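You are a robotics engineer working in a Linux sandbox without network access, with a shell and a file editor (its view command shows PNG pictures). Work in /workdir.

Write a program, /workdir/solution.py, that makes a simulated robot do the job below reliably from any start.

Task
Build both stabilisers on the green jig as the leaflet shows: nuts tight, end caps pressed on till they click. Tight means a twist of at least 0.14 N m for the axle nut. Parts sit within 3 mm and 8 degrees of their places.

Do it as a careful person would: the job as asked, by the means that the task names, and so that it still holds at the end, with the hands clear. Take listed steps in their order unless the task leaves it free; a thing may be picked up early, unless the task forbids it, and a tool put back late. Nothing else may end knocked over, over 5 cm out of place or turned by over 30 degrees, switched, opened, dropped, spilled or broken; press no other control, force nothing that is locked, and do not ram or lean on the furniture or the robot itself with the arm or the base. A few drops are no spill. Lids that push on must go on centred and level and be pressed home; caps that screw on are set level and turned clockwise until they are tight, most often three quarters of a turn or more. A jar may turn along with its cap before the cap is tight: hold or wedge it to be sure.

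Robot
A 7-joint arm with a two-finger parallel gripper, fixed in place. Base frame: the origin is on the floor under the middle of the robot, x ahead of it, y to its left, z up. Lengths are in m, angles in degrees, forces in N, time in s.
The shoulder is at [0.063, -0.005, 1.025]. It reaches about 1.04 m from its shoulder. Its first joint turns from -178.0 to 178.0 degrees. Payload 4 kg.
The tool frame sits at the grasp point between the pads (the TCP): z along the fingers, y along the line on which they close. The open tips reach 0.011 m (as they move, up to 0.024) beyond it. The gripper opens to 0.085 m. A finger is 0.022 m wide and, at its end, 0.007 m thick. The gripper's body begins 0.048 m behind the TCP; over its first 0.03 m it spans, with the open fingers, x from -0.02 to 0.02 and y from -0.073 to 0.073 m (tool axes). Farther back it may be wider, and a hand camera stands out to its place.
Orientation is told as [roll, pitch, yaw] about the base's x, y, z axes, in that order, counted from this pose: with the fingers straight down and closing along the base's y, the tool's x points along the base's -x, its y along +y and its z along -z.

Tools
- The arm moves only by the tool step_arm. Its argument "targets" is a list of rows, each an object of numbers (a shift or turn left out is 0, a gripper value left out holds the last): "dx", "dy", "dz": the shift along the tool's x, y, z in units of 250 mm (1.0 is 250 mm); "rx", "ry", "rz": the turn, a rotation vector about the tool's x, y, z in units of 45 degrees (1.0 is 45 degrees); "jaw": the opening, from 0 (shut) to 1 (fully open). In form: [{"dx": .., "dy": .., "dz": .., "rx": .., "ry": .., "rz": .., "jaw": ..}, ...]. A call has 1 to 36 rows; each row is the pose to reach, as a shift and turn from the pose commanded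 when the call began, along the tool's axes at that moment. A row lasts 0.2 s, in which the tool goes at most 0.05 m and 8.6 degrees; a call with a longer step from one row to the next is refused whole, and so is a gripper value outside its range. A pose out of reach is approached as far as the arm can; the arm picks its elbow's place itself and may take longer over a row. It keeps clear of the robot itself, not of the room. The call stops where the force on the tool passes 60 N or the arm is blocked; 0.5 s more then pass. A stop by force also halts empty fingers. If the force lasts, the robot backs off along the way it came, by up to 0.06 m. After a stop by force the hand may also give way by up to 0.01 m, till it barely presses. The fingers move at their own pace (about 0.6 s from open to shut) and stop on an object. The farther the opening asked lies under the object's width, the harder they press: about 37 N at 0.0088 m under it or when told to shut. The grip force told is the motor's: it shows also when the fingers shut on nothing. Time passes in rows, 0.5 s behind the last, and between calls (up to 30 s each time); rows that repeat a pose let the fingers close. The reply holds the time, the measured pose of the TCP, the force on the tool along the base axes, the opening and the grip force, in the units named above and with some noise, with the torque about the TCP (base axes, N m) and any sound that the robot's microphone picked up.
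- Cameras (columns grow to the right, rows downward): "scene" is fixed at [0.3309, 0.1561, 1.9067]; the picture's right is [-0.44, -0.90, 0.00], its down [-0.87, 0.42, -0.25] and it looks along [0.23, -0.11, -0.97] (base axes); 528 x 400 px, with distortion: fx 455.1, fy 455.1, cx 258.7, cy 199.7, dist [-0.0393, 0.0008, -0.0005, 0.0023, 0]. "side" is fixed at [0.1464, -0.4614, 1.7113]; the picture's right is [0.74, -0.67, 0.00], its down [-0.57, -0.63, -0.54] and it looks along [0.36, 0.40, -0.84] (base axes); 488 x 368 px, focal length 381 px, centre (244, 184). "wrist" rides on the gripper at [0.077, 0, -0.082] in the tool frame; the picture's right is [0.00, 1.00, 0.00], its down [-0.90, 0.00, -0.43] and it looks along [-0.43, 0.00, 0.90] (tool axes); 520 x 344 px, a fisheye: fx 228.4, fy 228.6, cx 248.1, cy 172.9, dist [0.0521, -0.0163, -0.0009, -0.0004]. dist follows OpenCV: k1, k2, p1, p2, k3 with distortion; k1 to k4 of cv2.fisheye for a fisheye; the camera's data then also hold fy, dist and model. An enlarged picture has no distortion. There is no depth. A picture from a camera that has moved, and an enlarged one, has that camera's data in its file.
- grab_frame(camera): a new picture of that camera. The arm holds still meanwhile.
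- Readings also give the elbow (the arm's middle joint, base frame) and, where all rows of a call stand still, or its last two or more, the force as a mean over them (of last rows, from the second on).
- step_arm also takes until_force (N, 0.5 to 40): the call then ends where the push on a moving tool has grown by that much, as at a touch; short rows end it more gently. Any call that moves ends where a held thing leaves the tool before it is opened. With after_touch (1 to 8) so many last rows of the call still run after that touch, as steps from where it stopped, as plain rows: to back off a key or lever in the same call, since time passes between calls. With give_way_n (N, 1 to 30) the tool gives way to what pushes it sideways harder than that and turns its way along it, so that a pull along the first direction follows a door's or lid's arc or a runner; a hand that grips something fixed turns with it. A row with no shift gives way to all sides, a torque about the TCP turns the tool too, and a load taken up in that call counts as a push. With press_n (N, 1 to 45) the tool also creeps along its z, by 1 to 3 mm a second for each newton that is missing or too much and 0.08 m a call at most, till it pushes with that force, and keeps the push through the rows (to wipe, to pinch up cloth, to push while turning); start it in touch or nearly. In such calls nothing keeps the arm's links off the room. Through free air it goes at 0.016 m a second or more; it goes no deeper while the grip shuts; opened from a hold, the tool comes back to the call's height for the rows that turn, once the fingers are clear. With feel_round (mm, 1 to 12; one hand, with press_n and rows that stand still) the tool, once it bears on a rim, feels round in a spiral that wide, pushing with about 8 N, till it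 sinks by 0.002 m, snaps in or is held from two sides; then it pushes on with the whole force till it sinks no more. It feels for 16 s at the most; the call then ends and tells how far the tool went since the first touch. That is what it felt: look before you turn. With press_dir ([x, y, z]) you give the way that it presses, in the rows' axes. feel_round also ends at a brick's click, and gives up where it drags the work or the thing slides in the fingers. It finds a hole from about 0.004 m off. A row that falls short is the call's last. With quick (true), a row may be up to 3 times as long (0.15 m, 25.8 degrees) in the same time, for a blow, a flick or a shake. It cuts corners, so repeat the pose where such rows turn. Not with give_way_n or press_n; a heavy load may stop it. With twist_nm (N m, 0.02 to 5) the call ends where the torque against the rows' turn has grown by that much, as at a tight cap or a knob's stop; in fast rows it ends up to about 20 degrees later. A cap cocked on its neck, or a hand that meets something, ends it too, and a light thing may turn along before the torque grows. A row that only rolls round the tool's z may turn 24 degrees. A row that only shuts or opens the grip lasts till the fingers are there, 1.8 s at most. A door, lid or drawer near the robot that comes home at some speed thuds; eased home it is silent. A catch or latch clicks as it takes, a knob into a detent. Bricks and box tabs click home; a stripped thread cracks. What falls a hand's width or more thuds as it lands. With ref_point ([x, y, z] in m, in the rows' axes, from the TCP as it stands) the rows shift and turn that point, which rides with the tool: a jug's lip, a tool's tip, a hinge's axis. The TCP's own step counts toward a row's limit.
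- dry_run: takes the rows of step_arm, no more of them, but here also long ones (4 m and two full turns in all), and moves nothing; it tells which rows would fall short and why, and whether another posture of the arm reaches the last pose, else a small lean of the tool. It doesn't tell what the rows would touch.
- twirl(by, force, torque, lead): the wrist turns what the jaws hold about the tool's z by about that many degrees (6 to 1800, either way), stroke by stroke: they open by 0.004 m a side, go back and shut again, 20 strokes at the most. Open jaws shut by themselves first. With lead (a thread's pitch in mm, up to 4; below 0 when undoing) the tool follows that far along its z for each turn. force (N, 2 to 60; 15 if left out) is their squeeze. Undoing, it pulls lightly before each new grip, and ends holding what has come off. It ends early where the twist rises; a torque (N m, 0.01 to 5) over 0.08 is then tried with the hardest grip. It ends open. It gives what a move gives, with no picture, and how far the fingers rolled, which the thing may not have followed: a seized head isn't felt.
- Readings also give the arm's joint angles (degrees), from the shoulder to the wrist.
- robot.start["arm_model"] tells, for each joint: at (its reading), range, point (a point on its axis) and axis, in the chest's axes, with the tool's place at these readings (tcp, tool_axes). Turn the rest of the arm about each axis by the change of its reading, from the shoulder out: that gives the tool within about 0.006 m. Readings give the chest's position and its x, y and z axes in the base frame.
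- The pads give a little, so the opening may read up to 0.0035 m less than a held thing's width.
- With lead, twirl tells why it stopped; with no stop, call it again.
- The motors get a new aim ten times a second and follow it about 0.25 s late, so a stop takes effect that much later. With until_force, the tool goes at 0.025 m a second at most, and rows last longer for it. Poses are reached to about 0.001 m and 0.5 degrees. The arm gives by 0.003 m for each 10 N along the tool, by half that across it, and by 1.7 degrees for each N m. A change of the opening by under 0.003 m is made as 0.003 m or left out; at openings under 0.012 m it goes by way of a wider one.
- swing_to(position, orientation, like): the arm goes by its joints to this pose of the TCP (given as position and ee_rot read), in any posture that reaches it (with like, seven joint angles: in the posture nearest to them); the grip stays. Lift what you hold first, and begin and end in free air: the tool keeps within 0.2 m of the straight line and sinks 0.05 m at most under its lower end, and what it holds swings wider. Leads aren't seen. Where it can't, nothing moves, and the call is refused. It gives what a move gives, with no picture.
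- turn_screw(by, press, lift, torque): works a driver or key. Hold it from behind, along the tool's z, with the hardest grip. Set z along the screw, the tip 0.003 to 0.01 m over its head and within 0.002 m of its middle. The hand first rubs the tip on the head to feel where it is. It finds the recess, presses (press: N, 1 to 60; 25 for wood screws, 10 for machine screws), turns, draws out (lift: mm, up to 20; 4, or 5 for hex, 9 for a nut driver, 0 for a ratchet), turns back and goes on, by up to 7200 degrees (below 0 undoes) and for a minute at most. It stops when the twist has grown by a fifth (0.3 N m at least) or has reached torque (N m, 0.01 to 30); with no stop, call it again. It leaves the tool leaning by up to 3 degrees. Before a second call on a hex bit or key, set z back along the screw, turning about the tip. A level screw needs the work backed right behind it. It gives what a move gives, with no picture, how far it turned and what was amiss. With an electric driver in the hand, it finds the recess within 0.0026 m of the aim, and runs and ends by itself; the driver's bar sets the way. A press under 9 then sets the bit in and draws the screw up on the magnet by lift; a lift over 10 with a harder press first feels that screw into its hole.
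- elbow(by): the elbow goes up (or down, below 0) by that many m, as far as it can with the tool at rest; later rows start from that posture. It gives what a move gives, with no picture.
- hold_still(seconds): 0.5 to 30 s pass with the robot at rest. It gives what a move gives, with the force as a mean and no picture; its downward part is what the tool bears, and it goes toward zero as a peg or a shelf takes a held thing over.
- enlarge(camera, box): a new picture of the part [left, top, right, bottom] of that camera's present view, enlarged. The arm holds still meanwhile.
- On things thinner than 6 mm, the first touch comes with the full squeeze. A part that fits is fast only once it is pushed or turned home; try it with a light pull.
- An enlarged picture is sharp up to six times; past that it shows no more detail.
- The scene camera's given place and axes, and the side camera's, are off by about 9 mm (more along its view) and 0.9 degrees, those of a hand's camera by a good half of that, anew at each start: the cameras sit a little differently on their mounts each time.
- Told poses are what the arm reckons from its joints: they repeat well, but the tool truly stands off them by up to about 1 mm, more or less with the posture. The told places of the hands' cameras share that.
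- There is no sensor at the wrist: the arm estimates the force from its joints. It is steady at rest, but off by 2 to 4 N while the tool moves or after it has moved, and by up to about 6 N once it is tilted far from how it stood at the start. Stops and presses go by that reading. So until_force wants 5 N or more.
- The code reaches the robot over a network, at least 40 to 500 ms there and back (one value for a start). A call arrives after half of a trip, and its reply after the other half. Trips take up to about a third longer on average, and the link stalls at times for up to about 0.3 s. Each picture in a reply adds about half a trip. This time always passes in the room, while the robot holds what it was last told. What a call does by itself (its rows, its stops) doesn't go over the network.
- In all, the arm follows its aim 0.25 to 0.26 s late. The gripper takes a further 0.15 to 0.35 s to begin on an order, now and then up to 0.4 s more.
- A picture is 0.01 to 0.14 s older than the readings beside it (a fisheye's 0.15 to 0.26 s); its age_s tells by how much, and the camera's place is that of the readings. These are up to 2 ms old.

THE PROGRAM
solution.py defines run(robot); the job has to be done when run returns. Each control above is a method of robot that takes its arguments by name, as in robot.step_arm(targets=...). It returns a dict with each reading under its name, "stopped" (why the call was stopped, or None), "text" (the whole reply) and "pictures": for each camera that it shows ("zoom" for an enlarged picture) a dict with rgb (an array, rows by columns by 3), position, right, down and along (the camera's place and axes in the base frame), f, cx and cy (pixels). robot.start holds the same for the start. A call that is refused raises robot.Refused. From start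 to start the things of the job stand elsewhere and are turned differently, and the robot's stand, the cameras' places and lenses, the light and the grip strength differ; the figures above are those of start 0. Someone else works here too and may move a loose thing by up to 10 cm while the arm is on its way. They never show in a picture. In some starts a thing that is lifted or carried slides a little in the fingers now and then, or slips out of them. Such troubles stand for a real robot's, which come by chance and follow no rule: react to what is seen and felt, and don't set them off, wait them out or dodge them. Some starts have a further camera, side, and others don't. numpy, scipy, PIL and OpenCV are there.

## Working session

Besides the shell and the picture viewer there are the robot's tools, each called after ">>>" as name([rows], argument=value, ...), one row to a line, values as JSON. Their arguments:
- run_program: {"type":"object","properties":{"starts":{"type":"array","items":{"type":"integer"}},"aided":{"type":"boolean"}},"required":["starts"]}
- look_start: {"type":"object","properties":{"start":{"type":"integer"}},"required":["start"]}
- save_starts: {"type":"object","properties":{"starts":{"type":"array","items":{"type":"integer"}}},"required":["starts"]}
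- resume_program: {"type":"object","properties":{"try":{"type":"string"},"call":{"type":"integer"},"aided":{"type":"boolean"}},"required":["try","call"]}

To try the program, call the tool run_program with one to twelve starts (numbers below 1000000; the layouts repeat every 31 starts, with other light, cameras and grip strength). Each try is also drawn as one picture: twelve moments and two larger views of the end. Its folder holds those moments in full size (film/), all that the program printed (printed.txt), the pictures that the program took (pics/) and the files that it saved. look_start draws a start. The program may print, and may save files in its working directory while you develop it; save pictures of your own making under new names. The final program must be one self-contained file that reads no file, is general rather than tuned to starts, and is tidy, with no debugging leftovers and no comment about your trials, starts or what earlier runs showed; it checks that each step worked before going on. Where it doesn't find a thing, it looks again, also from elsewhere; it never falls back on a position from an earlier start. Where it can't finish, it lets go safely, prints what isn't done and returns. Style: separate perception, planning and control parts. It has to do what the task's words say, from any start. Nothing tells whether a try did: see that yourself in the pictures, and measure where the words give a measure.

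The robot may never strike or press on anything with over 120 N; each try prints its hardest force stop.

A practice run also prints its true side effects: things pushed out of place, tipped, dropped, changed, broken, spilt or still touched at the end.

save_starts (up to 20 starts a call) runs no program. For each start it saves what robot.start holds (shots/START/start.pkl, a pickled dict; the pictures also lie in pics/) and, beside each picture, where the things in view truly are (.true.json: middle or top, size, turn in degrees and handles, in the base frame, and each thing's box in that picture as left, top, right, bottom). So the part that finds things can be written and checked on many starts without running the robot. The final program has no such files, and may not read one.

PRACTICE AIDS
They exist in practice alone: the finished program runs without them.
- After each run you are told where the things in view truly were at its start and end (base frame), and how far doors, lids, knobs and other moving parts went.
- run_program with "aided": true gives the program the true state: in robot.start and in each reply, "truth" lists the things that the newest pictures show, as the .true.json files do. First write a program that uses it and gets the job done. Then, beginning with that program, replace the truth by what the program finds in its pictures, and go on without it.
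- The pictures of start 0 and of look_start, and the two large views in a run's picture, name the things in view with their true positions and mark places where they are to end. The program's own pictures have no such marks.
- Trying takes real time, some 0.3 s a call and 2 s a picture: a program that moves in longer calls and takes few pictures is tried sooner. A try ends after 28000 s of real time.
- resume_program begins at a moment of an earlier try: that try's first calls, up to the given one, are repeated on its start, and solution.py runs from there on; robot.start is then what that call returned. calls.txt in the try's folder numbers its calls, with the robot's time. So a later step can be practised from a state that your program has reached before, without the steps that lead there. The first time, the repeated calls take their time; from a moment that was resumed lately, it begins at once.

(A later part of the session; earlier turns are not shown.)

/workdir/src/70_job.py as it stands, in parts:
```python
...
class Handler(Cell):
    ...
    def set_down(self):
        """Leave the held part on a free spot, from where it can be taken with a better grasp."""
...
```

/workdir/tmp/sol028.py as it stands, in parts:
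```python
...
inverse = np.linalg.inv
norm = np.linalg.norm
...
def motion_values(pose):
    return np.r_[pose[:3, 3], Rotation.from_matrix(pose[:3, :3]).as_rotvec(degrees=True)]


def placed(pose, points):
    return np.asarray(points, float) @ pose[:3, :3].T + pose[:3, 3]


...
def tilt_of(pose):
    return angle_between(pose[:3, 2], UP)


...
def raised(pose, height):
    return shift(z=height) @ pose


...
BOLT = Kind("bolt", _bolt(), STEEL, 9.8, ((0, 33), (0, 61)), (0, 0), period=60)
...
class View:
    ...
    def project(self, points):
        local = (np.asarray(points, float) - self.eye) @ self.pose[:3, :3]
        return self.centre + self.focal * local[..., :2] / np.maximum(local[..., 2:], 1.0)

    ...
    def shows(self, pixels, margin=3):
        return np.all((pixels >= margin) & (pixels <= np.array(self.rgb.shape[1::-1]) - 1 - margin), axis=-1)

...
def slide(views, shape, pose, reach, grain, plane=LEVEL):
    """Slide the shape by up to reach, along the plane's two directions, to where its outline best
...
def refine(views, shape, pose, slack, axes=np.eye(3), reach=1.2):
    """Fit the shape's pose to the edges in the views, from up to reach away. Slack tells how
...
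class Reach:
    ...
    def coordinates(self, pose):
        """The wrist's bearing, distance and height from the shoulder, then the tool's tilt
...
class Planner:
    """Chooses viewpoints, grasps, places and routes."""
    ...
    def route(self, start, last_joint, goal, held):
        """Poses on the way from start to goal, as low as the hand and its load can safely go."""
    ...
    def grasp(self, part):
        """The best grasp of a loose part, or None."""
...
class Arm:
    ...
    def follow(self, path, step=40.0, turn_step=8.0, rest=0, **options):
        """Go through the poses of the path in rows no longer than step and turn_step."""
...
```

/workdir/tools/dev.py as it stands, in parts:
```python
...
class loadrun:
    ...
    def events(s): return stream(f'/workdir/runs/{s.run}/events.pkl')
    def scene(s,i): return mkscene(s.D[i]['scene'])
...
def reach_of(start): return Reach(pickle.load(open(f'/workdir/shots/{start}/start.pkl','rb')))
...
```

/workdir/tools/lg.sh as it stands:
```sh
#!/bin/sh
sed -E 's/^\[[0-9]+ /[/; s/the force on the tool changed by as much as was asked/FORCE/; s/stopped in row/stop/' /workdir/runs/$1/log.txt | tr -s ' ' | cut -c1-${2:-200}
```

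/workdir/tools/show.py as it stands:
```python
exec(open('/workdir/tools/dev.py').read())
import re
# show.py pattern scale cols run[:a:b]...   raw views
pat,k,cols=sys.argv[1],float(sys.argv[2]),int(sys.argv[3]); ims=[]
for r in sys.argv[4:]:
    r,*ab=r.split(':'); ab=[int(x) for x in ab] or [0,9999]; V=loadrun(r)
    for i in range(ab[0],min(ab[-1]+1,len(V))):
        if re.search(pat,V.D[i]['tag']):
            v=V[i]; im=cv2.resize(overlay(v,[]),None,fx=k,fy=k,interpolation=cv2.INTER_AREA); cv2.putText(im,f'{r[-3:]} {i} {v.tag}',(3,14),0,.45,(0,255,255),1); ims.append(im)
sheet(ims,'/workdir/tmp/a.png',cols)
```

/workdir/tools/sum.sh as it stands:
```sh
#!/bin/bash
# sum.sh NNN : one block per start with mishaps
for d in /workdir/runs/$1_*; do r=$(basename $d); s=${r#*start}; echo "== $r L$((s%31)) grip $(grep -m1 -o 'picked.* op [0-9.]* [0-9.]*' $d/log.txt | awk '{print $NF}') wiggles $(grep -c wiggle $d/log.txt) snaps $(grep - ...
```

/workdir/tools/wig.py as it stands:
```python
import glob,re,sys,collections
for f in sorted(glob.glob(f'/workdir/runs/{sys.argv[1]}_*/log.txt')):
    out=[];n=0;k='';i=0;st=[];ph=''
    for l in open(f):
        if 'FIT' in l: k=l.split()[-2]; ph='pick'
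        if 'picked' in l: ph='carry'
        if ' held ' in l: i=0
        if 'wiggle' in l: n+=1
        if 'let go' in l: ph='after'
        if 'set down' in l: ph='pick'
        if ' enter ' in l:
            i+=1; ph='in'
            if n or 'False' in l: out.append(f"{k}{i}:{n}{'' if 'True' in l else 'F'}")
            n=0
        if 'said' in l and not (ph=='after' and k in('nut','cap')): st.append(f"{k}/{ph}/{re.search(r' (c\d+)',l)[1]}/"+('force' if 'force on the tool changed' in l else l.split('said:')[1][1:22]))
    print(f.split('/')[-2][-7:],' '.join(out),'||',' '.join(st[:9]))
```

>>> run_program(starts=[128,137,125,127,129,133,135,136,142,162,168,165])

```text
start 128: the program ran to its end; ended at 1267 s after 579 calls; force stops 0; side effects: none; picture: runs/028_start128/film.png
truly, at the start (base frame, m): stabiliser jig middle [0.491, 0.52, 0.818], turned -45.0 degrees; axle bolt middle [0.286, 0.419, 0.784], turned -89.0 degrees; brass bush middle [0.162, 0.669, 0.771], turned -45.0 degrees; stabiliser wheel middle [0.081, 0.761, 0.77], turned -71.0 degrees; wide washer middle [0.235, 0.668, 0.762], turned -45.0 degrees; wide washer middle [0.199, 0.632, 0.762], turned -45.0 degrees; spacer middle [0.217, 0.458, 0.746], turned 103.0 degrees; cranked bracket middle [0.273, 0.572, 0.796], turned -45.0 degrees; axle bolt middle [0.618, 0.283, 0.796], turned 136.0 degrees; brass bush middle [0.666, 0.195, 0.771], turned -42.0 degrees; stabiliser wheel middle [0.72, 0.095, 0.77], turned 47.0 degrees; wide washer middle [0.661, 0.267, 0.762], turned -42.0 degrees; wide washer middle [0.627, 0.23, 0.762], turned -42.0 degrees; spacer middle [0.339, 0.356, 0.746], turned -157.0 degrees; cranked bracket middle [0.563, 0.3, 0.796],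 turned -42.0 degrees; axle nut middle [0.202, 0.729, 0.757], turned 155.0 degrees
truly, at the end (base frame, m): stabiliser jig middle [0.491, 0.52, 0.818], turned -45.0 degrees; axle bolt middle [0.407, 0.537, 0.807], turned -110.0 degrees; brass bush middle [0.407, 0.537, 0.79], turned -66.0 degrees; stabiliser wheel middle [0.408, 0.537, 0.79], turned -132.0 degrees; wide washer middle [0.408, 0.538, 0.811], turned -57.0 degrees; wide washer middle [0.407, 0.537, 0.829], turned -41.0 degrees; spacer middle [0.407, 0.537, 0.818], turned 59.0 degrees; cranked bracket middle [0.455, 0.584, 0.856], turned -45.0 degrees; axle bolt middle [0.509, 0.436, 0.807], turned -170.0 degrees; brass bush middle [0.509, 0.435, 0.79], turned -25.0 degrees; stabiliser wheel middle [0.509, 0.435, 0.79], turned 77.0 degrees; wide washer middle [0.509, 0.436, 0.811], turned -24.0 degrees; wide washer middle [0.508, 0.436, 0.829], turned -24.0 degrees; cranked bracket middle [0.557, 0.483, 0.856], turned -46.0 degrees; axle nut middle [0.407, 0.537, 0.835], turned 113.0 degrees; end cap middle [0.407, 0.537, 0.851], turned 90.0 degrees
Trying again: the fingers missed the wheel.
Both stabilisers are built.

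start 137: the program ran to its end; ended at 1037 s after 506 calls; force stops 0; side effects: st bolt0 on the floor; picture: runs/028_start137/film.png
truly, at the start (base frame, m): stabiliser jig middle [0.456, 0.484, 0.818], turned -45.0 degrees; axle bolt middle [0.028, 0.549, 0.747], turned -78.0 degrees; brass bush middle [0.124, 0.651, 0.771], turned -48.0 degrees; stabiliser wheel middle [-0.009, 0.75, 0.769], turned 68.0 degrees; wide washer middle [0.196, 0.647, 0.762], turned -48.0 degrees; wide washer middle [0.159, 0.613, 0.762], turned -48.0 degrees; spacer middle [0.277, 0.414, 0.746], turned 176.0 degrees; cranked bracket middle [0.229, 0.549, 0.796], turned -48.0 degrees; axle bolt middle [0.414, 0.335, 0.784], turned 70.0 degrees; brass bush middle [0.617, 0.154, 0.771], turned -45.0 degrees; stabiliser wheel middle [0.614, 0.02, 0.768], turned 61.0 degrees; wide washer middle [0.615, 0.226, 0.762], turned -45.0 degrees; wide washer middle [0.58, 0.191, 0.762], turned -45.0 degrees; spacer middle [0.472, 0.147, 0.746], turned -14.0 degrees; cranked bracket middle [0.519, 0.264, 0.796], turned -45.0 degrees; axle nut middle [0.071, 0.501, 0.745], turned 153.0 degrees
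truly, at the end (base frame, m): stabiliser jig middle [0.456, 0.484, 0.818], turned -45.0 degrees; axle bolt middle [-0.144, 0.302, 0.009], turned -58.0 degrees; brass bush middle [0.124, 0.651, 0.771], turned -48.0 degrees; stabiliser wheel middle [-0.009, 0.75, 0.769], turned 68.0 degrees; wide washer middle [0.196, 0.647, 0.762], turned -48.0 degrees; wide washer middle [0.159, 0.613, 0.762], turned -48.0 degrees; spacer middle [0.277, 0.414, 0.746], turned 176.0 degrees; cranked bracket middle [0.229, 0.549, 0.796], turned -48.0 degrees; axle bolt middle [0.372, 0.502, 0.807], turned 76.0 degrees; brass bush middle [0.617, 0.154, 0.771], turned -45.0 degrees; stabiliser wheel middle [0.614, 0.02, 0.768], turned 61.0 degrees; wide washer middle [0.615, 0.226, 0.762], turned -45.0 degrees; wide washer middle [0.58, 0.191, 0.762], turned -45.0 degrees; spacer middle [0.472, 0.147, 0.746], turned -14.0 degrees; cranked bracket middle [0.519, 0.264, 0.796], turned -45.0 degrees; axle nut middle [0.071, 0.501, 0.745], turned 153.0 degrees
Trying again: the bolt slipped out of the fingers.
Trying again: the bolt is no longer where it was seen.
Trying again: the bolt is no longer where it was seen.
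Trying again: the bolt is no longer where it was seen.
Trying again: the bolt is no longer where it was seen.
Trying again: the bolt is no longer where it was seen.
Trying again: the bolt is no longer where it was seen.
Trying again: the bolt is no longer where it was seen.
Trying again: the bolt is no longer where it was seen.
Trying again: the bolt is no longer where it was seen.
Trying again: the bolt is no longer where it was seen.
Trying again: the bolt is no longer where it was seen.
Trying again: the bolt is no longer where it was seen.
Stopped, because too many tries went wrong.
Not done: right bolt, left bush, right bush, left wheel, right wheel, left washer, right washer, left spacer, right spacer, left bracket, right bracket, left washer, right washer, left nut, right nut, left cap, right cap

start 125: the program ran to its end; ended at 1590 s after 598 calls; force stops 0; side effects: none; picture: runs/028_start125/film.png
truly, at the start (base frame, m): stabiliser jig middle [0.35, 0.449, 0.818], turned -45.0 degrees; axle bolt middle [-0.041, 0.545, 0.784], turned -173.0 degrees; brass bush middle [0.008, 0.625, 0.771], turned -33.0 degrees; stabiliser wheel middle [-0.139, 0.708, 0.768], turned 40.0 degrees; wide washer middle [0.079, 0.638, 0.762], turned -33.0 degrees; wide washer middle [0.051, 0.596, 0.762], turned -33.0 degrees; spacer middle [0.021, 0.404, 0.746], turned -24.0 degrees; cranked bracket middle [0.135, 0.551, 0.796], turned -33.0 degrees; axle bolt middle [0.391, 0.053, 0.784], turned -16.0 degrees; brass bush middle [0.511, 0.119, 0.771], turned -45.0 degrees; stabiliser wheel middle [0.618, -0.034, 0.766], turned -142.0 degrees; wide washer middle [0.509, 0.191, 0.762], turned -45.0 degrees; wide washer middle [0.474, 0.156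, 0.762], turned -45.0 degrees; spacer middle [0.368, 0.126, 0.746], turned 33.0 degrees; cranked bracket middle [0.413, 0.229, 0.796], turned -45.0 degrees; axle nut middle [0.06, 0.499, 0.757], turned 147.0 degrees
truly, at the end (base frame, m): stabiliser jig middle [0.35, 0.449, 0.818], turned -45.0 degrees; axle bolt middle [0.266, 0.467, 0.807], turned 131.0 degrees; brass bush middle [0.266, 0.466, 0.79], turned -82.0 degrees; stabiliser wheel middle [0.265, 0.466, 0.79], turned 9.0 degrees; wide washer middle [0.266, 0.467, 0.811], turned -49.0 degrees; wide washer middle [0.266, 0.467, 0.829], turned -45.0 degrees; spacer middle [0.265, 0.467, 0.818], turned -114.0 degrees; cranked bracket middle [0.313, 0.515, 0.856], turned -45.0 degrees; axle bolt middle [0.368, 0.365, 0.807], turned 11.0 degrees; brass bush middle [0.368, 0.365, 0.79], turned -4.0 degrees; stabiliser wheel middle [0.368, 0.365, 0.79], turned -55.0 degrees; wide washer middle [0.367, 0.365, 0.811], turned -41.0 degrees; wide washer middle [0.367, 0.365, 0.829], turned -39.0 degrees; spacer middle [0.367, 0.365, 0.818], turned 34.0 degrees; cranked bracket middle [0.415, 0.413, 0.856], turned -44.0 degrees; axle nut middle [0.266, 0.467, 0.835], turned 113.0 degrees
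Both stabilisers are built.

start 127: the program ran to its end; ended at 1462 s after 577 calls; force stops 0; side effects: none; picture: runs/028_start127/film.png
truly, at the start (base frame, m): stabiliser jig middle [0.456, 0.484, 0.818], turned -45.0 degrees; axle bolt middle [0.067, 0.644, 0.796], turned 57.0 degrees; brass bush middle [0.115, 0.66, 0.771], turned -46.0 degrees; stabiliser wheel middle [-0.024, 0.697, 0.77], turned -118.0 degrees; wide washer middle [0.188, 0.658, 0.762], turned -46.0 degrees; wide washer middle [0.152, 0.623, 0.762], turned -46.0 degrees; spacer middle [0.198, 0.605, 0.758], turned 54.0 degrees; cranked bracket middle [0.225, 0.561, 0.796], turned -46.0 degrees; axle bolt middle [0.755, 0.03, 0.784], turned -66.0 degrees; brass bush middle [0.627, 0.171, 0.771], turned -43.0 degrees; stabiliser wheel middle [0.636, 0.054, 0.77], turned 41.0 degrees; wide washer middle [0.624, 0.243, 0.762], turned -43.0 degrees; wide washer middle [0.59, 0.207, 0.762], turned -43.0 degrees; spacer middle [0.452, 0.164, 0.746], turned 12.0 degrees; cranked bracket middle [0.527, 0.278, 0.796], turned -43.0 degrees; axle nut middle [0.135, 0.468, 0.745], turned -4.0 degrees
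truly, at the end (base frame, m): stabiliser jig middle [0.456, 0.484, 0.818], turned -45.0 degrees; axle bolt middle [0.372, 0.502, 0.807], turned 70.0 degrees; brass bush middle [0.372, 0.502, 0.79], turned -78.0 degrees; stabiliser wheel middle [0.371, 0.501, 0.79], turned 161.0 degrees; wide washer middle [0.371, 0.502, 0.811], turned -47.0 degrees; wide washer middle [0.372, 0.503, 0.829], turned -51.0 degrees; spacer middle [0.371, 0.502, 0.818], turned -36.0 degrees; cranked bracket middle [0.42, 0.55, 0.856], turned -46.0 degrees; axle bolt middle [0.474, 0.4, 0.807], turned -49.0 degrees; brass bush middle [0.474, 0.4, 0.79], turned -14.0 degrees; stabiliser wheel middle [0.474, 0.399, 0.79], turned 79.0 degrees; wide washer middle [0.474, 0.4, 0.829], turned -27.0 degrees; spacer middle [0.474, 0.4, 0.818], turned 32.0 degrees; cranked bracket middle [0.521, 0.448, 0.856], turned -44.0 degrees; axle nut middle [0.372, 0.502, 0.835], turned -75.0 degrees; end cap middle [0.372, 0.502, 0.851], turned 29.0 degrees
Trying again: the fingers missed the nut.
Both stabilisers are built.

start 129: the program ran to its end; ended at 1409 s after 587 calls; force stops 0; side effects: none; picture: runs/028_start129/film.png
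truly, at the start (base frame, m): stabiliser jig middle [0.456, 0.555, 0.818], turned -45.0 degrees; axle bolt middle [0.127, 0.863, 0.784], turned -51.0 degrees; brass bush middle [0.126, 0.716, 0.771], turned -45.0 degrees; stabiliser wheel middle [0.01, 0.789, 0.77], turned -148.0 degrees; wide washer middle [0.198, 0.714, 0.762], turned -45.0 degrees; wide washer middle [0.163, 0.679, 0.762], turned -45.0 degrees; spacer middle [0.236, 0.458, 0.746], turned 95.0 degrees; cranked bracket middle [0.236, 0.618, 0.796], turned -45.0 degrees; axle bolt middle [0.456, 0.219, 0.784], turned 55.0 degrees; brass bush middle [0.625, 0.238, 0.771], turned -43.0 degrees; stabiliser wheel middle [0.714, 0.11, 0.77], turned 176.0 degrees; wide washer middle [0.621, 0.31, 0.762], turned -43.0 degrees; wide washer middle [0.587, 0.273, 0.762], turned -43.0 degrees; spacer middle [0.501, 0.177, 0.746], turned -105.0 degrees; cranked bracket middle [0.523, 0.344, 0.796], turned -43.0 degrees; axle nut middle [0.105, 0.689, 0.757], turned -132.0 degrees
truly, at the end (base frame, m): stabiliser jig middle [0.456, 0.555, 0.818], turned -45.0 degrees; axle bolt middle [0.372, 0.573, 0.807], turned -109.0 degrees; brass bush middle [0.372, 0.572, 0.79], turned -64.0 degrees; stabiliser wheel middle [0.372, 0.572, 0.79], turned -167.0 degrees; wide washer middle [0.372, 0.573, 0.811], turned -46.0 degrees; wide washer middle [0.372, 0.573, 0.829], turned -51.0 degrees; spacer middle [0.372, 0.572, 0.818], turned 86.0 degrees; cranked bracket middle [0.419, 0.621, 0.856], turned -45.0 degrees; axle bolt middle [0.474, 0.471, 0.807], turned 71.0 degrees; brass bush middle [0.474, 0.471, 0.79], turned -22.0 degrees; stabiliser wheel middle [0.474, 0.47, 0.79], turned -142.0 degrees; wide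 washer middle [0.474, 0.471, 0.829], turned -19.0 degrees; spacer middle [0.474, 0.471, 0.818], turned -81.0 degrees; cranked bracket middle [0.521, 0.519, 0.856], turned -44.0 degrees; axle nut middle [0.372, 0.573, 0.835], turned -128.0 degrees; end cap middle [0.372, 0.573, 0.852], turned -150.0 degrees
Both stabilisers are built.

start 133: the program ran to its end; ended at 1356 s after 568 calls; force stops 0; side effects: none; picture: runs/028_start133/film.png
truly, at the start (base frame, m): stabiliser jig middle [0.456, 0.414, 0.818], turned -45.0 degrees; axle bolt middle [0.238, 0.602, 0.784], turned 166.0 degrees; brass bush middle [0.126, 0.574, 0.771], turned -45.0 degrees; stabiliser wheel middle [0.05, 0.674, 0.77], turned 50.0 degrees; wide washer middle [0.198, 0.573, 0.762], turned -45.0 degrees; wide washer middle [0.163, 0.537, 0.762], turned -45.0 degrees; spacer middle [0.265, 0.368, 0.746], turned 103.0 degrees; cranked bracket middle [0.236, 0.477, 0.796], turned -45.0 degrees; axle bolt middle [0.532, 0.111, 0.796], turned -142.0 degrees; brass bush middle [0.617, 0.083, 0.771], turned -45.0 degrees; stabiliser wheel middle [0.658, -0.023, 0.77], turned -166.0 degrees; wide washer middle [0.615, 0.156, 0.762], turned -45.0 degrees; wide washer middle [0.58, 0.12, 0.762], turned -45.0 degrees; spacer middle [0.466, 0.088, 0.746], turned 6.0 degrees; cranked bracket middle [0.519, 0.194, 0.796], turned -45.0 degrees; axle nut middle [0.272, 0.3, 0.745], turned -37.0 degrees
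truly, at the end (base frame, m): stabiliser jig middle [0.456, 0.414, 0.818], turned -45.0 degrees; axle bolt middle [0.372, 0.431, 0.807], turned 131.0 degrees; brass bush middle [0.372, 0.431, 0.79], turned -64.0 degrees; stabiliser wheel middle [0.371, 0.431, 0.79], turned 13.0 degrees; wide washer middle [0.372, 0.431, 0.811], turned -57.0 degrees; wide washer middle [0.372, 0.432, 0.829], turned -52.0 degrees; spacer middle [0.372, 0.431, 0.818], turned 94.0 degrees; cranked bracket middle [0.42, 0.48, 0.856], turned -44.0 degrees; axle bolt middle [0.474, 0.33, 0.807], turned -109.0 degrees; stabiliser wheel middle [0.474, 0.329, 0.79], turned -123.0 degrees; wide washer middle [0.474, 0.33, 0.829], turned -50.0 degrees; spacer middle [0.474, 0.329, 0.818], turned -3.0 degrees; cranked bracket middle [0.521, 0.378, 0.856], turned -44.0 degrees; axle nut middle [0.372, 0.431, 0.835], turned -69.0 degrees; end cap middle [0.372, 0.431, 0.851], turned 112.0 degrees; axle nut middle [0.474, 0.33, 0.835], turned -67.0 degrees
Both stabilisers are built.

start 135: the program ran to its end; ended at 1292 s after 604 calls; force stops 0; side effects: none; picture: runs/028_start135/film.png
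truly, at the start (base frame, m): stabiliser jig middle [0.385, 0.484, 0.818], turned -45.0 degrees; axle bolt middle [0.211, 0.717, 0.784], turned -9.0 degrees; brass bush middle [0.055, 0.645, 0.771], turned -45.0 degrees; stabiliser wheel middle [-0.086, 0.767, 0.766], turned 70.0 degrees; wide washer middle [0.127, 0.643, 0.762], turned -45.0 degrees; wide washer middle [0.092, 0.608, 0.762], turned -45.0 degrees; spacer middle [0.067, 0.777, 0.746], turned -172.0 degrees; cranked bracket middle [0.165, 0.547, 0.796], turned -45.0 degrees; axle bolt middle [0.506, 0.045, 0.784], turned 147.0 degrees; brass bush middle [0.553, 0.17, 0.771], turned -44.0 degrees; stabiliser wheel middle [0.649, 0.056, 0.77], turned 138.0 degrees; wide washer middle [0.551, 0.242, 0.762], turned -44.0 degrees; wide washer middle [0.516, 0.206, 0.762], turned -44.0 degrees; spacer middle [0.344, 0.337, 0.746], turned -18.0 degrees; cranked bracket middle [0.455, 0.279, 0.796], turned -44.0 degrees; axle nut middle [-0.001, 0.535, 0.745], turned -163.0 degrees
truly, at the end (base frame, m): stabiliser jig middle [0.385, 0.484, 0.818], turned -45.0 degrees; axle bolt middle [0.301, 0.502, 0.807], turned -50.0 degrees; brass bush middle [0.301, 0.503, 0.79], turned -76.0 degrees; stabiliser wheel middle [0.301, 0.503, 0.79], turned 58.0 degrees; wide washer middle [0.301, 0.502, 0.811], turned -59.0 degrees; wide washer middle [0.301, 0.502, 0.829], turned -21.0 degrees; spacer middle [0.301, 0.502, 0.818], turned 158.0 degrees; cranked bracket middle [0.349, 0.55, 0.856], turned -45.0 degrees; axle bolt middle [0.403, 0.4, 0.807], turned -170.0 degrees; stabiliser wheel middle [0.403, 0.4, 0.79], turned 167.0 degrees; wide washer middle [0.403, 0.401, 0.829], turned -39.0 degrees; spacer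 middle [0.403, 0.4, 0.818], turned 0.0 degrees; cranked bracket middle [0.451, 0.448, 0.856], turned -46.0 degrees; axle nut middle [0.301, 0.502, 0.835], turned 161.0 degrees; end cap middle [0.301, 0.502, 0.851], turned 13.0 degrees; axle nut middle [0.403, 0.4, 0.835], turned 162.0 degrees
Trying again: the fingers missed the wheel.
Both stabilisers are built.

start 136: the program ran to its end; ended at 1425 s after 598 calls; force stops 0; side effects: none; picture: runs/028_start136/film.png
truly, at the start (base frame, m): stabiliser jig middle [0.421, 0.449, 0.818], turned -45.0 degrees; axle bolt middle [0.086, 0.46, 0.784], turned -105.0 degrees; brass bush middle [0.091, 0.61, 0.771], turned -45.0 degrees; stabiliser wheel middle [-0.063, 0.66, 0.77], turned -2.0 degrees; wide washer middle [0.163, 0.608, 0.762], turned -45.0 degrees; wide washer middle [0.127, 0.573, 0.762], turned -45.0 degrees; spacer middle [0.168, 0.547, 0.758], turned 150.0 degrees; cranked bracket middle [0.201, 0.512, 0.796], turned -45.0 degrees; axle bolt middle [0.378, 0.204, 0.784], turned -72.0 degrees; brass bush middle [0.581, 0.119, 0.771], turned -45.0 degrees; stabiliser wheel middle [0.677, -0.024, 0.768], turned -144.0 degrees; wide washer middle [0.58, 0.191, 0.762], turned -45.0 degrees; wide washer middle [0.544, 0.156, 0.762], turned -45.0 degrees; spacer middle [0.481, 0.167, 0.758], turned -15.0 degrees; cranked bracket middle [0.484, 0.229, 0.796], turned -45.0 degrees; axle nut middle [0.251, 0.406, 0.745], turned -164.0 degrees
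truly, at the end (base frame, m): stabiliser jig middle [0.421, 0.449, 0.818], turned -45.0 degrees; axle bolt middle [0.337, 0.467, 0.807], turned -170.0 degrees; brass bush middle [0.337, 0.467, 0.79], turned -71.0 degrees; stabiliser wheel middle [0.336, 0.468, 0.79], turned -51.0 degrees; wide washer middle [0.336, 0.467, 0.811], turned -62.0 degrees; wide washer middle [0.337, 0.467, 0.829], turned -56.0 degrees; spacer middle [0.337, 0.467, 0.818], turned 63.0 degrees; cranked bracket middle [0.384, 0.515, 0.856], turned -45.0 degrees; axle bolt middle [0.438, 0.365, 0.807], turned -110.0 degrees; brass bush middle [0.439, 0.365, 0.79], turned -26.0 degrees; stabiliser wheel middle [0.439, 0.365, 0.79], turned -57.0 degrees; wide washer middle [0.438, 0.365, 0.829], turned -39.0 degrees; spacer middle [0.438, 0.365, 0.818], turned 61.0 degrees; cranked bracket middle [0.486, 0.413, 0.856], turned -46.0 degrees; axle nut middle [0.337, 0.467, 0.835], turned 158.0 degrees; end cap middle [0.337, 0.467, 0.851], turned 139.0 degrees
Trying again: the wheel slipped out of the fingers.
Trying again: the wheel is not on the jig.
Both stabilisers are built.

start 142: the program ran to its end; ended at 1287 s after 581 calls; force stops 0; side effects: none; picture: runs/028_start142/film.png
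truly, at the start (base frame, m): stabiliser jig middle [0.565, 0.12, 0.818], turned -90.0 degrees; axle bolt middle [0.384, 0.479, 0.796], turned -109.0 degrees; brass bush middle [0.445, 0.467, 0.771], turned -90.0 degrees; stabiliser wheel middle [0.419, 0.624, 0.77], turned 51.0 degrees; wide washer middle [0.495, 0.415, 0.762], turned -90.0 degrees; wide washer middle [0.445, 0.415, 0.762], turned -90.0 degrees; spacer middle [0.558, 0.605, 0.746], turned -70.0 degrees; cranked bracket middle [0.454, 0.32, 0.796], turned -90.0 degrees; axle bolt middle [0.399, -0.033, 0.784], turned -56.0 degrees; brass bush middle [0.445, -0.227, 0.771], turned -90.0 degrees; stabiliser wheel middle [0.445, -0.315, 0.77], turned -90.0 degrees; wide washer middle [0.495, -0.175, 0.762], turned -90.0 degrees; wide washer middle [0.445, -0.175, 0.762], turned -90.0 degrees; spacer middle [0.476, -0.457, 0.746], turned 143.0 degrees; cranked bracket middle [0.454, -0.08, 0.796], turned -90.0 degrees; axle nut middle [0.548, 0.517, 0.745], turned -112.0 degrees
truly, at the end (base frame, m): stabiliser jig middle [0.565, 0.12, 0.818], turned -90.0 degrees; axle bolt middle [0.518, 0.192, 0.807], turned -155.0 degrees; brass bush middle [0.518, 0.192, 0.79], turned -116.0 degrees; stabiliser wheel middle [0.518, 0.192, 0.79], turned -75.0 degrees; wide washer middle [0.518, 0.192, 0.811], turned -101.0 degrees; wide washer middle [0.518, 0.192, 0.829], turned -93.0 degrees; spacer middle [0.518, 0.193, 0.818], turned -124.0 degrees; cranked bracket middle [0.586, 0.192, 0.856], turned -91.0 degrees; axle bolt middle [0.518, 0.048, 0.807], turned -34.0 degrees; brass bush middle [0.518, 0.048, 0.79], turned -34.0 degrees; stabiliser wheel middle [0.517, 0.048, 0.79], turned -43.0 degrees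; wide washer middle [0.518, 0.048, 0.811], turned -70.0 degrees; wide washer middle [0.518, 0.048, 0.829], turned -66.0 degrees; spacer middle [0.518, 0.048, 0.818], turned -170.0 degrees; cranked bracket middle [0.585, 0.049, 0.856], turned -89.0 degrees; axle nut middle [0.518, 0.192, 0.835], turned -111.0 degrees
Trying again: the wheel slipped out of the fingers.
Both stabilisers are built.

start 162: the program ran to its end; ended at 1374 s after 618 calls; force stops 0; side effects: none; picture: runs/028_start162/film.png
truly, at the start (base frame, m): stabiliser jig middle [0.491, 0.52, 0.818], turned -45.0 degrees; axle bolt middle [0.028, 0.804, 0.784], turned 14.0 degrees; brass bush middle [0.168, 0.677, 0.771], turned -46.0 degrees; stabiliser wheel middle [0.107, 0.74, 0.77], turned -46.0 degrees; wide washer middle [0.24, 0.674, 0.762], turned -46.0 degrees; wide washer middle [0.204, 0.64, 0.762], turned -46.0 degrees; spacer middle [0.148, 0.536, 0.746], turned -136.0 degrees; cranked bracket middle [0.277, 0.578, 0.796], turned -46.0 degrees; axle bolt middle [0.616, 0.293, 0.796], turned 85.0 degrees; brass bush middle [0.66, 0.207, 0.771], turned -47.0 degrees; stabiliser wheel middle [0.771, 0.074, 0.767], turned 119.0 degrees; wide washer middle [0.661, 0.279, 0.762], turned -47.0 degrees; wide washer middle [0.625, 0.245, 0.762], turned -47.0 degrees; spacer middle [0.486, 0.209, 0.746], turned 168.0 degrees; cranked bracket middle [0.566, 0.32, 0.796], turned -47.0 degrees; axle nut middle [0.283, 0.689, 0.749], turned -134.0 degrees
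truly, at the end (base frame, m): stabiliser jig middle [0.491, 0.52, 0.818], turned -45.0 degrees; axle bolt middle [0.407, 0.537, 0.807], turned -109.0 degrees; brass bush middle [0.408, 0.537, 0.79], turned -95.0 degrees; stabiliser wheel middle [0.408, 0.537, 0.79], turned -94.0 degrees; wide washer middle [0.407, 0.538, 0.829], turned -59.0 degrees; spacer middle [0.407, 0.537, 0.818], turned -148.0 degrees; cranked bracket middle [0.455, 0.585, 0.856], turned -45.0 degrees; axle bolt middle [0.509, 0.436, 0.807], turned 71.0 degrees; brass bush middle [0.509, 0.436, 0.79], turned -41.0 degrees; stabiliser wheel middle [0.509, 0.435, 0.79], turned 172.0 degrees; wide washer middle [0.509, 0.436, 0.811], turned -25.0 degrees; wide washer middle [0.509, 0.436, 0.829], turned -26.0 degrees; spacer middle [0.509, 0.436, 0.818], turned -163.0 degrees; cranked bracket middle [0.556, 0.484, 0.856], turned -45.0 degrees; axle nut middle [0.509, 0.436, 0.835], turned -68.0 degrees; end cap middle [0.407, 0.537, 0.851], turned 61.0 degrees
Trying again: the nut slipped out of the fingers.
Trying again: the nut is not on the jig.
Both stabilisers are built.

start 168: the program ran to its end; ended at 1303 s after 586 calls; force stops 0; side effects: none; picture: runs/028_start168/film.png
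truly, at the start (base frame, m): stabiliser jig middle [0.456, 0.484, 0.818], turned -45.0 degrees; axle bolt middle [0.028, 0.549, 0.747], turned -78.0 degrees; brass bush middle [0.124, 0.651, 0.771], turned -48.0 degrees; stabiliser wheel middle [-0.009, 0.75, 0.769], turned 68.0 degrees; wide washer middle [0.196, 0.647, 0.762], turned -48.0 degrees; wide washer middle [0.159, 0.613, 0.762], turned -48.0 degrees; spacer middle [0.277, 0.414, 0.746], turned 176.0 degrees; cranked bracket middle [0.229, 0.549, 0.796], turned -48.0 degrees; axle bolt middle [0.414, 0.335, 0.784], turned 70.0 degrees; brass bush middle [0.617, 0.154, 0.771], turned -45.0 degrees; stabiliser wheel middle [0.614, 0.02, 0.768], turned 61.0 degrees; wide washer middle [0.615, 0.226, 0.762], turned -45.0 degrees; wide washer middle [0.58, 0.191, 0.762], turned -45.0 degrees; spacer middle [0.472, 0.147, 0.746], turned -14.0 degrees; cranked bracket middle [0.519, 0.264, 0.796], turned -45.0 degrees; axle nut middle [0.071, 0.501, 0.745], turned 153.0 degrees
truly, at the end (base frame, m): stabiliser jig middle [0.456, 0.484, 0.818], turned -45.0 degrees; axle bolt middle [0.372, 0.502, 0.807], turned -110.0 degrees; brass bush middle [0.372, 0.503, 0.79], turned -78.0 degrees; stabiliser wheel middle [0.372, 0.503, 0.79], turned 35.0 degrees; wide washer middle [0.372, 0.502, 0.829], turned -52.0 degrees; spacer middle [0.372, 0.502, 0.818], turned 155.0 degrees; cranked bracket middle [0.42, 0.55, 0.856], turned -46.0 degrees; axle bolt middle [0.474, 0.4, 0.807], turned 70.0 degrees; brass bush middle [0.473, 0.4, 0.79], turned -15.0 degrees; stabiliser wheel middle [0.473, 0.401, 0.79], turned 54.0 degrees; wide washer middle [0.474, 0.4, 0.811], turned -57.0 degrees; wide washer middle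 [0.474, 0.4, 0.829], turned -40.0 degrees; spacer middle [0.474, 0.401, 0.818], turned -17.0 degrees; cranked bracket middle [0.522, 0.448, 0.856], turned -46.0 degrees; axle nut middle [0.372, 0.502, 0.835], turned 109.0 degrees; end cap middle [0.372, 0.502, 0.851], turned -167.0 degrees
Both stabilisers are built.

start 165: the program ran to its end; ended at 1545 s after 703 calls; force stops 0; side effects: none; picture: runs/028_start165/film.png
truly, at the start (base frame, m): stabiliser jig middle [0.491, 0.449, 0.818], turned -45.0 degrees; axle bolt middle [0.187, 0.436, 0.784], turned -33.0 degrees; brass bush middle [0.161, 0.61, 0.771], turned -45.0 degrees; stabiliser wheel middle [0.122, 0.707, 0.77], turned -119.0 degrees; wide washer middle [0.233, 0.608, 0.762], turned -45.0 degrees; wide washer middle [0.198, 0.573, 0.762], turned -45.0 degrees; spacer middle [-0.015, 0.628, 0.746], turned 93.0 degrees; cranked bracket middle [0.272, 0.512, 0.796], turned -45.0 degrees; axle bolt middle [0.68, 0.16, 0.796], turned -44.0 degrees; brass bush middle [0.65, 0.126, 0.771], turned -44.0 degrees; stabiliser wheel middle [0.741, 0.02, 0.77], turned -61.0 degrees; wide washer middle [0.648, 0.199, 0.762], turned -44.0 degrees; wide washer middle [0.613, 0.163, 0.762], turned -44.0 degrees; spacer middle [0.568, 0.074, 0.749], turned -43.0 degrees; cranked bracket middle [0.551, 0.236, 0.796], turned -44.0 degrees; axle nut middle [0.1, 0.573, 0.757], turned 142.0 degrees
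truly, at the end (base frame, m): stabiliser jig middle [0.491, 0.449, 0.818], turned -45.0 degrees; axle bolt middle [0.407, 0.467, 0.807], turned -49.0 degrees; brass bush middle [0.408, 0.467, 0.79], turned -85.0 degrees; stabiliser wheel middle [0.407, 0.466, 0.79], turned -152.0 degrees; wide washer middle [0.408, 0.467, 0.829], turned -39.0 degrees; cranked bracket middle [0.455, 0.515, 0.856], turned -44.0 degrees; axle bolt middle [0.509, 0.365, 0.807], turned -49.0 degrees; brass bush middle [0.509, 0.365, 0.79], turned -30.0 degrees; stabiliser wheel middle [0.509, 0.364, 0.79], turned -30.0 degrees; wide washer middle [0.509, 0.365, 0.811], turned -40.0 degrees; wide washer middle [0.509, 0.365, 0.829], turned -48.0 degrees; spacer middle [0.51, 0.365, 0.818], turned -97.0 degrees; cranked bracket middle [0.557, 0.413, 0.856], turned -44.0 degrees; axle nut middle [0.407, 0.467, 0.835], turned -10.0 degrees; end cap middle [0.407, 0.467, 0.852], turned -115.0 degrees; axle nut middle [0.509, 0.365, 0.835], turned 110.0 degrees
Trying again: the fingers missed the washer.
Trying again: the fingers missed the washer.
Trying again: the fingers missed the nut.
Both stabilisers are built.
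```

```bash
cd /workdir; tools/sum.sh 028; python tools/wig.py 028 | sed -E 's# nut/in/c[0-9]+/force##g'
```

```text
== 028_start125 L1 grip 23.80 wiggles 15 snaps 2 stagings 0 [4008 t1590 c598 v104] END

== 028_start127 L3 grip 33.90 wiggles 0 snaps 2 stagings 0 [3882 t1462 c577 v105] END
[c465 v88] fingers missed the nut;
== 028_start128 L4 grip 21.10 wiggles 0 snaps 2 stagings 0 [3726 t1267 c579 v105] END
[c195 v47] fingers missed the wheel;
== 028_start129 L5 grip 26.80 wiggles 2 snaps 2 stagings 1 [3832 t1409 c587 v106] END

== 028_start133 L9 grip 24.70 wiggles 2 snaps 2 stagings 0 [3777 t1356 c568 v101] END

== 028_start135 L11 grip 38.80 wiggles 2 snaps 2 stagings 1 [3905 t1292 c604 v110] END
[c220 v52] fingers missed the wheel;
== 028_start136 L12 grip 43.20 wiggles 5 snaps 2 stagings 0 [4007 t1424 c598 v109] END
[c212 v50] wheel slipped;[c215 v51] wheel is not on the jig;
== 028_start137 L13 grip 31.80 wiggles 0 snaps 0 stagings 0 [3035 t1037 c506 v226] END
[c71 v26] bolt slipped;[c169 v70] bolt is no longer where it was seen;[c179 v74] bolt is no longer where it was seen;[c217 v92] bolt is no longer where it was seen;[c227 v96] bolt is no longer where it was seen;[c293 v128] bolt is no longer where it was seen;[c303 v132] bolt is no longer where it was seen;[c369 v164] bolt is no longer where it was seen;[c380 v168] bolt is no longer where it was seen;[c418 v186] bolt is no longer where it was seen;[c456 v204] bolt is no longer where it was seen;[c494 v222] bolt is no longer where it was seen;[c505 v226] bolt is no longer where it was seen;[c505 v226] GIVEUP too many tries went wrong;
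== 028_start142 L18 grip 20.40 wiggles 0 snaps 2 stagings 0 [3833 t1287 c581 v105] END
[c168 v43] wheel slipped;
== 028_start162 L7 grip 23.90 wiggles 0 snaps 2 stagings 2 [4041 t1374 c618 v113] END
[c460 v90] nut slipped;[c463 v91] nut is not on the jig;
== 028_start165 L10 grip 26.40 wiggles 4 snaps 2 stagings 3 [4056 t1545 c703 v136] END
[c253 v55] fingers missed the washer;[c269 v59] fingers missed the washer;[c507 v108] fingers missed the nut;
== 028_start168 L13 grip 24.60 wiggles 2 snaps 2 stagings 1 [4006 t1303 c586 v106] END

tart125 bolt1:4F bolt1:1 wheel2:10 || washer/in/c264/force
tart127  || washer/in/c252/force
tart128  || spacer/in/c295/force
tart129 bolt1:1 wheel2:1 ||
tart133 wheel2:2 ||
tart135 bolt1:1 bolt1:1 || wheel/after/c204/out of reach, approac
tart136 bolt1:1 bolt1:4F || wheel/carry/c212/heard: thud | stopped washer/in/c265/force cap/in/c551/force
tart137  || bolt/carry/c71/heard: thud | stopped bolt/pick/c72/heard: thud, thud [0. bolt/pick/c374/out of reach, approac bolt/pick/c499/out of reach, approac
tart142  || //c19/out of reach, approac wheel/pick/c168/stopped in row 3: the wheel/in/c223/force
tart162  || wheel/in/c224/force washer/in/c250/force nut/carry/c460/stopped in row 8: the
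tart165 wheel2:4 || cap/carry/c613/out of reach, approac cap/pick/c640/out of reach, approac
tart168 bolt1:1 wheel2:1 || spacer/in/c302/force
```

```bash
cd /workdir; tools/lg.sh 028_start137 130 | awk '/ c(6[5-9]|7[0-2]) /' | tail -6; echo; tools/lg.sh 028_start125 120 | awk '/FIT bolt/,/FIT bush/' | grep "held\|head\|socket\|enter\|FIT" ; echo;  tools/lg.sh 028_start136 120 | awk '/FIT bolt/,/FIT bush/' | grep "held\|head\|socket\|enter\|FIT"; echo; tools/lg.sh 028_start165 130 | awk '/ c(24[0-9]|2[5-9][0-9]|3[01][0-9]) /' | grep -v FIT | head -12
```

```text
[t105 c65 v26] pinpoint bolt 0.56/t97@-348,-258 z -9.87 [ 0.1 -0. 0.6]
[t131 c70 v26] picked lean -65.16 [-38.7 -0. 43.7] op 9.60 31.80 [105.8 44.8 -7.9 103.2 65. 40. 55.2]
[t135 c71 v26] said: heard: thud | stop 12: the held thing left the tool; the commanded pose is now the measured one [-2.3 0.3 1. 
[t135 c71 v26] MISHAP the bolt slipped out of the fingers
[t135 c71 v26] FIT bolt left
[t139 c72 v26] said: heard: thud, thud [0.2 0.2 0. ] op 85.20

[t99 c59 v24] FIT bolt left
[t140 c65 v26] head -9.00
[t158 c73 v27] held bolt 0.56 [-0.7 0.4 21.8 -0.3 0.3 -0. ]
[t158 c74 v28] head -11.00
[t158 c74 v28] socket 0.72 [0.2 0. ]
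[t192 c82 v28] enter False [ 0.1 1.1 -2.6] [0.2 0.3 3.9]
[t197 c86 v29] held bolt 0.53 [-1.5 -0. 0.4 -0. -1.5 -0. ]
[t197 c87 v30] head 7.00
[t197 c87 v30] socket 0.80 [0.3 0.2]
[t213 c92 v30] enter True [ 0.2 -0.2 -4.2] [-0.9 0.3 1. ]
[t221 c98 v31] FIT bolt right
[t234 c104 v33] head 22.00
[t252 c112 v34] held bolt 0.50 [-0.6 0.3 1.2 0. 0.4 -0. ]
[t252 c113 v35] head 21.00
[t252 c113 v35] socket 0.82 [0.3 0.2]
[t262 c117 v35] enter True [-0.8 -0.1 -4.6] [ 0.9 -1. 0.2]
[t270 c123 v36] FIT bush left

[t81 c59 v24] FIT bolt left
[t121 c65 v26] head 14.00
[t137 c73 v27] held bolt 0.53 [-0.9 0. 1.1 -0.1 0.7 -0. ]
[t137 c74 v28] head 3.00
[t137 c74 v28] socket 0.80 [-0.1 -0.2]
[t152 c79 v28] enter True [-0.6 -0.2 -4.2] [ 0.6 -0.2 0.6]
[t159 c85 v29] FIT bolt right
[t168 c91 v31] head -16.00
[t182 c99 v32] held bolt 0.57 [-2.2 0. 20.8 -0.2 0.1 -0. ]
[t182 c100 v33] head -18.00
[t182 c100 v33] socket 0.78 [ 0. -0.3]
[t214 c108 v33] enter False [ 0.1 0.7 -2. ] [-0.6 2.6 4. ]
[t220 c112 v34] held bolt 0.54 [-2.2 -0.4 -0.6 0.5 -2.8 0. ]
[t220 c113 v35] head 26.00
[t220 c113 v35] socket 0.80 [ 0.1 -0.3]
[t229 c117 v35] enter True [-0.5 0. -4.2] [ 1.6 1.2 -1. ]
[t236 c123 v36] FIT bush left

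[t414 c241 v53] tip 0.52 [ 0.1 -0.4]
[t414 c241 v53] onbolt washer 0.69 [-0. -0. 0.2 -0.4 0.2 0. ]
[t425 c247 v55] pinpoint washer 0.81@287,-68 z -1.44 [ 1.1 -1.2 8.1]
[t437 c253 v55] MISHAP the fingers missed the washer
[t441 c257 v57] found 2 views 5 washer 0.92@287,-119 washer 0.91@287,-68 nut 0.59@239,-226 spacer 0.54/t91@319,-212 bracket 0.52/t
[t460 c263 v59] pinpoint washer 0.79@287,-67 z -0.78 [0.3 0.4 8.8]
[t472 c269 v59] MISHAP the fingers missed the washer
[t497 c297 v73] found 14 views 11 bracket 0.81@-200,-112 bracket 0.79@193,-110 washer 0.94@287,-68 washer 0.94@287,-118 washer 0.9
[t526 c301 v75] found 2 views 5 bracket 0.65@192,-109 washer 0.95@287,-117 washer 0.94@287,-67 nut 0.61@238,-227 spacer 0.55/t92@3
[t538 c307 v77] pinpoint washer 0.76@287,-68 z -0.82 [-0.3 -0.2 -0.8]
[t548 c312 v77] picked lean -0.00 [ 0.1 0. 19.7] op 23.70 26.90 [15.4 55. -6.9 63.2 6.3 62.2 14.1]
[t552 c315 v78] held washer 0.69 [-0. 0.1 0. -1.2 0.2 0. ]
```

```bash
cd /workdir && cat > tmp/q.py <<'E'
exec(open('/workdir/tools/dev.py').read())
V=loadrun('028_start165'); n=[i for i,x in enumerate(V.D) if x['tag']=='examine'][0]
a,b=V.scene(n),V.scene(77); J=inverse(a.jig)
for sc in (a,b): print([motion_values(J@p)[[0,1,5]].round(1).tolist() for s,p in sc.boards])
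vs=[V[i] for i in range(n-14,n)]; sh=a.boards[1][0]
vs=[v for v in vs if v.shows(v.project(placed(b.boards[1][1], sh.hull))).mean() > 0.05]
for sc in (a,b): print(refine(vs,sh,sc.boards[1][1],(9,9,0,0,0,3),reach=3)[0], slide(vs,sh,sc.boards[1][1],2.5,2.5)[0])
# route in 137
V=loadrun('028_start137'); sc=V.scene(26); R=reach_of(13); P=Planner(R,sc); J=inverse(sc.jig)
e=[e for e in V.events() if e['what']=='pinpoint' and e['views'][-1]==26][-1]
part=min((p for p in sc.loose if p.kind is BOLT),key=lambda p:norm(p.pose-e['pose'])); part.pose=e['pose']
g=P.grasp(part); sc.loose.remove(part); tool,_=P.set_down(g); start=raised(g.tool,30)
class A(Arm):
    def __init__(s): s.aim=start
    def _send(s,poses,**k): s.rows=poses
a=A(); a.follow(P.route(start,R.coordinates(start)[5],raised(tool,58),g),step=30)
print([placed(J@p@g.part,BOLT.shape.middle).round().astype(int).tolist()+[round(tilt_of(p@g.part))] for p in a.rows])
E
python tmp/q.py; python tools/show.py . 0.6 4 028_start137:12:14 028_start137:25:25
```

```text
[[-334.7, -120.5, -0.1], [379.1, -117.3, 0.4]]
[[-334.7, -120.9, -0.2], [327.8, -117.8, 0.5]]
0.1680996204280662 0.3842994496735667
0.32894756637728656 0.35635354232826016
[[-349, -259, 44, 97], [-349, -259, 74, 97], [-340, -256, 93, 95], [-317, -251, 94, 88], [-296, -249, 98, 82], [-278, -249, 102, 76], [-264, -249, 106, 69], [-251, -249, 111, 63], [-241, -247, 114, 56], [-233, -244, 118, 50], [-226, -239, 121, 44], [-219, -230, 123, 37], [-210, -219, 125, 31], [-200, -204, 126, 24], [-187, -187, 127, 18], [-170, -168, 128, 12], [-149, -148, 128, 5], [-140, -140, 110, 3], [-140, -140, 80, 3]]
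```

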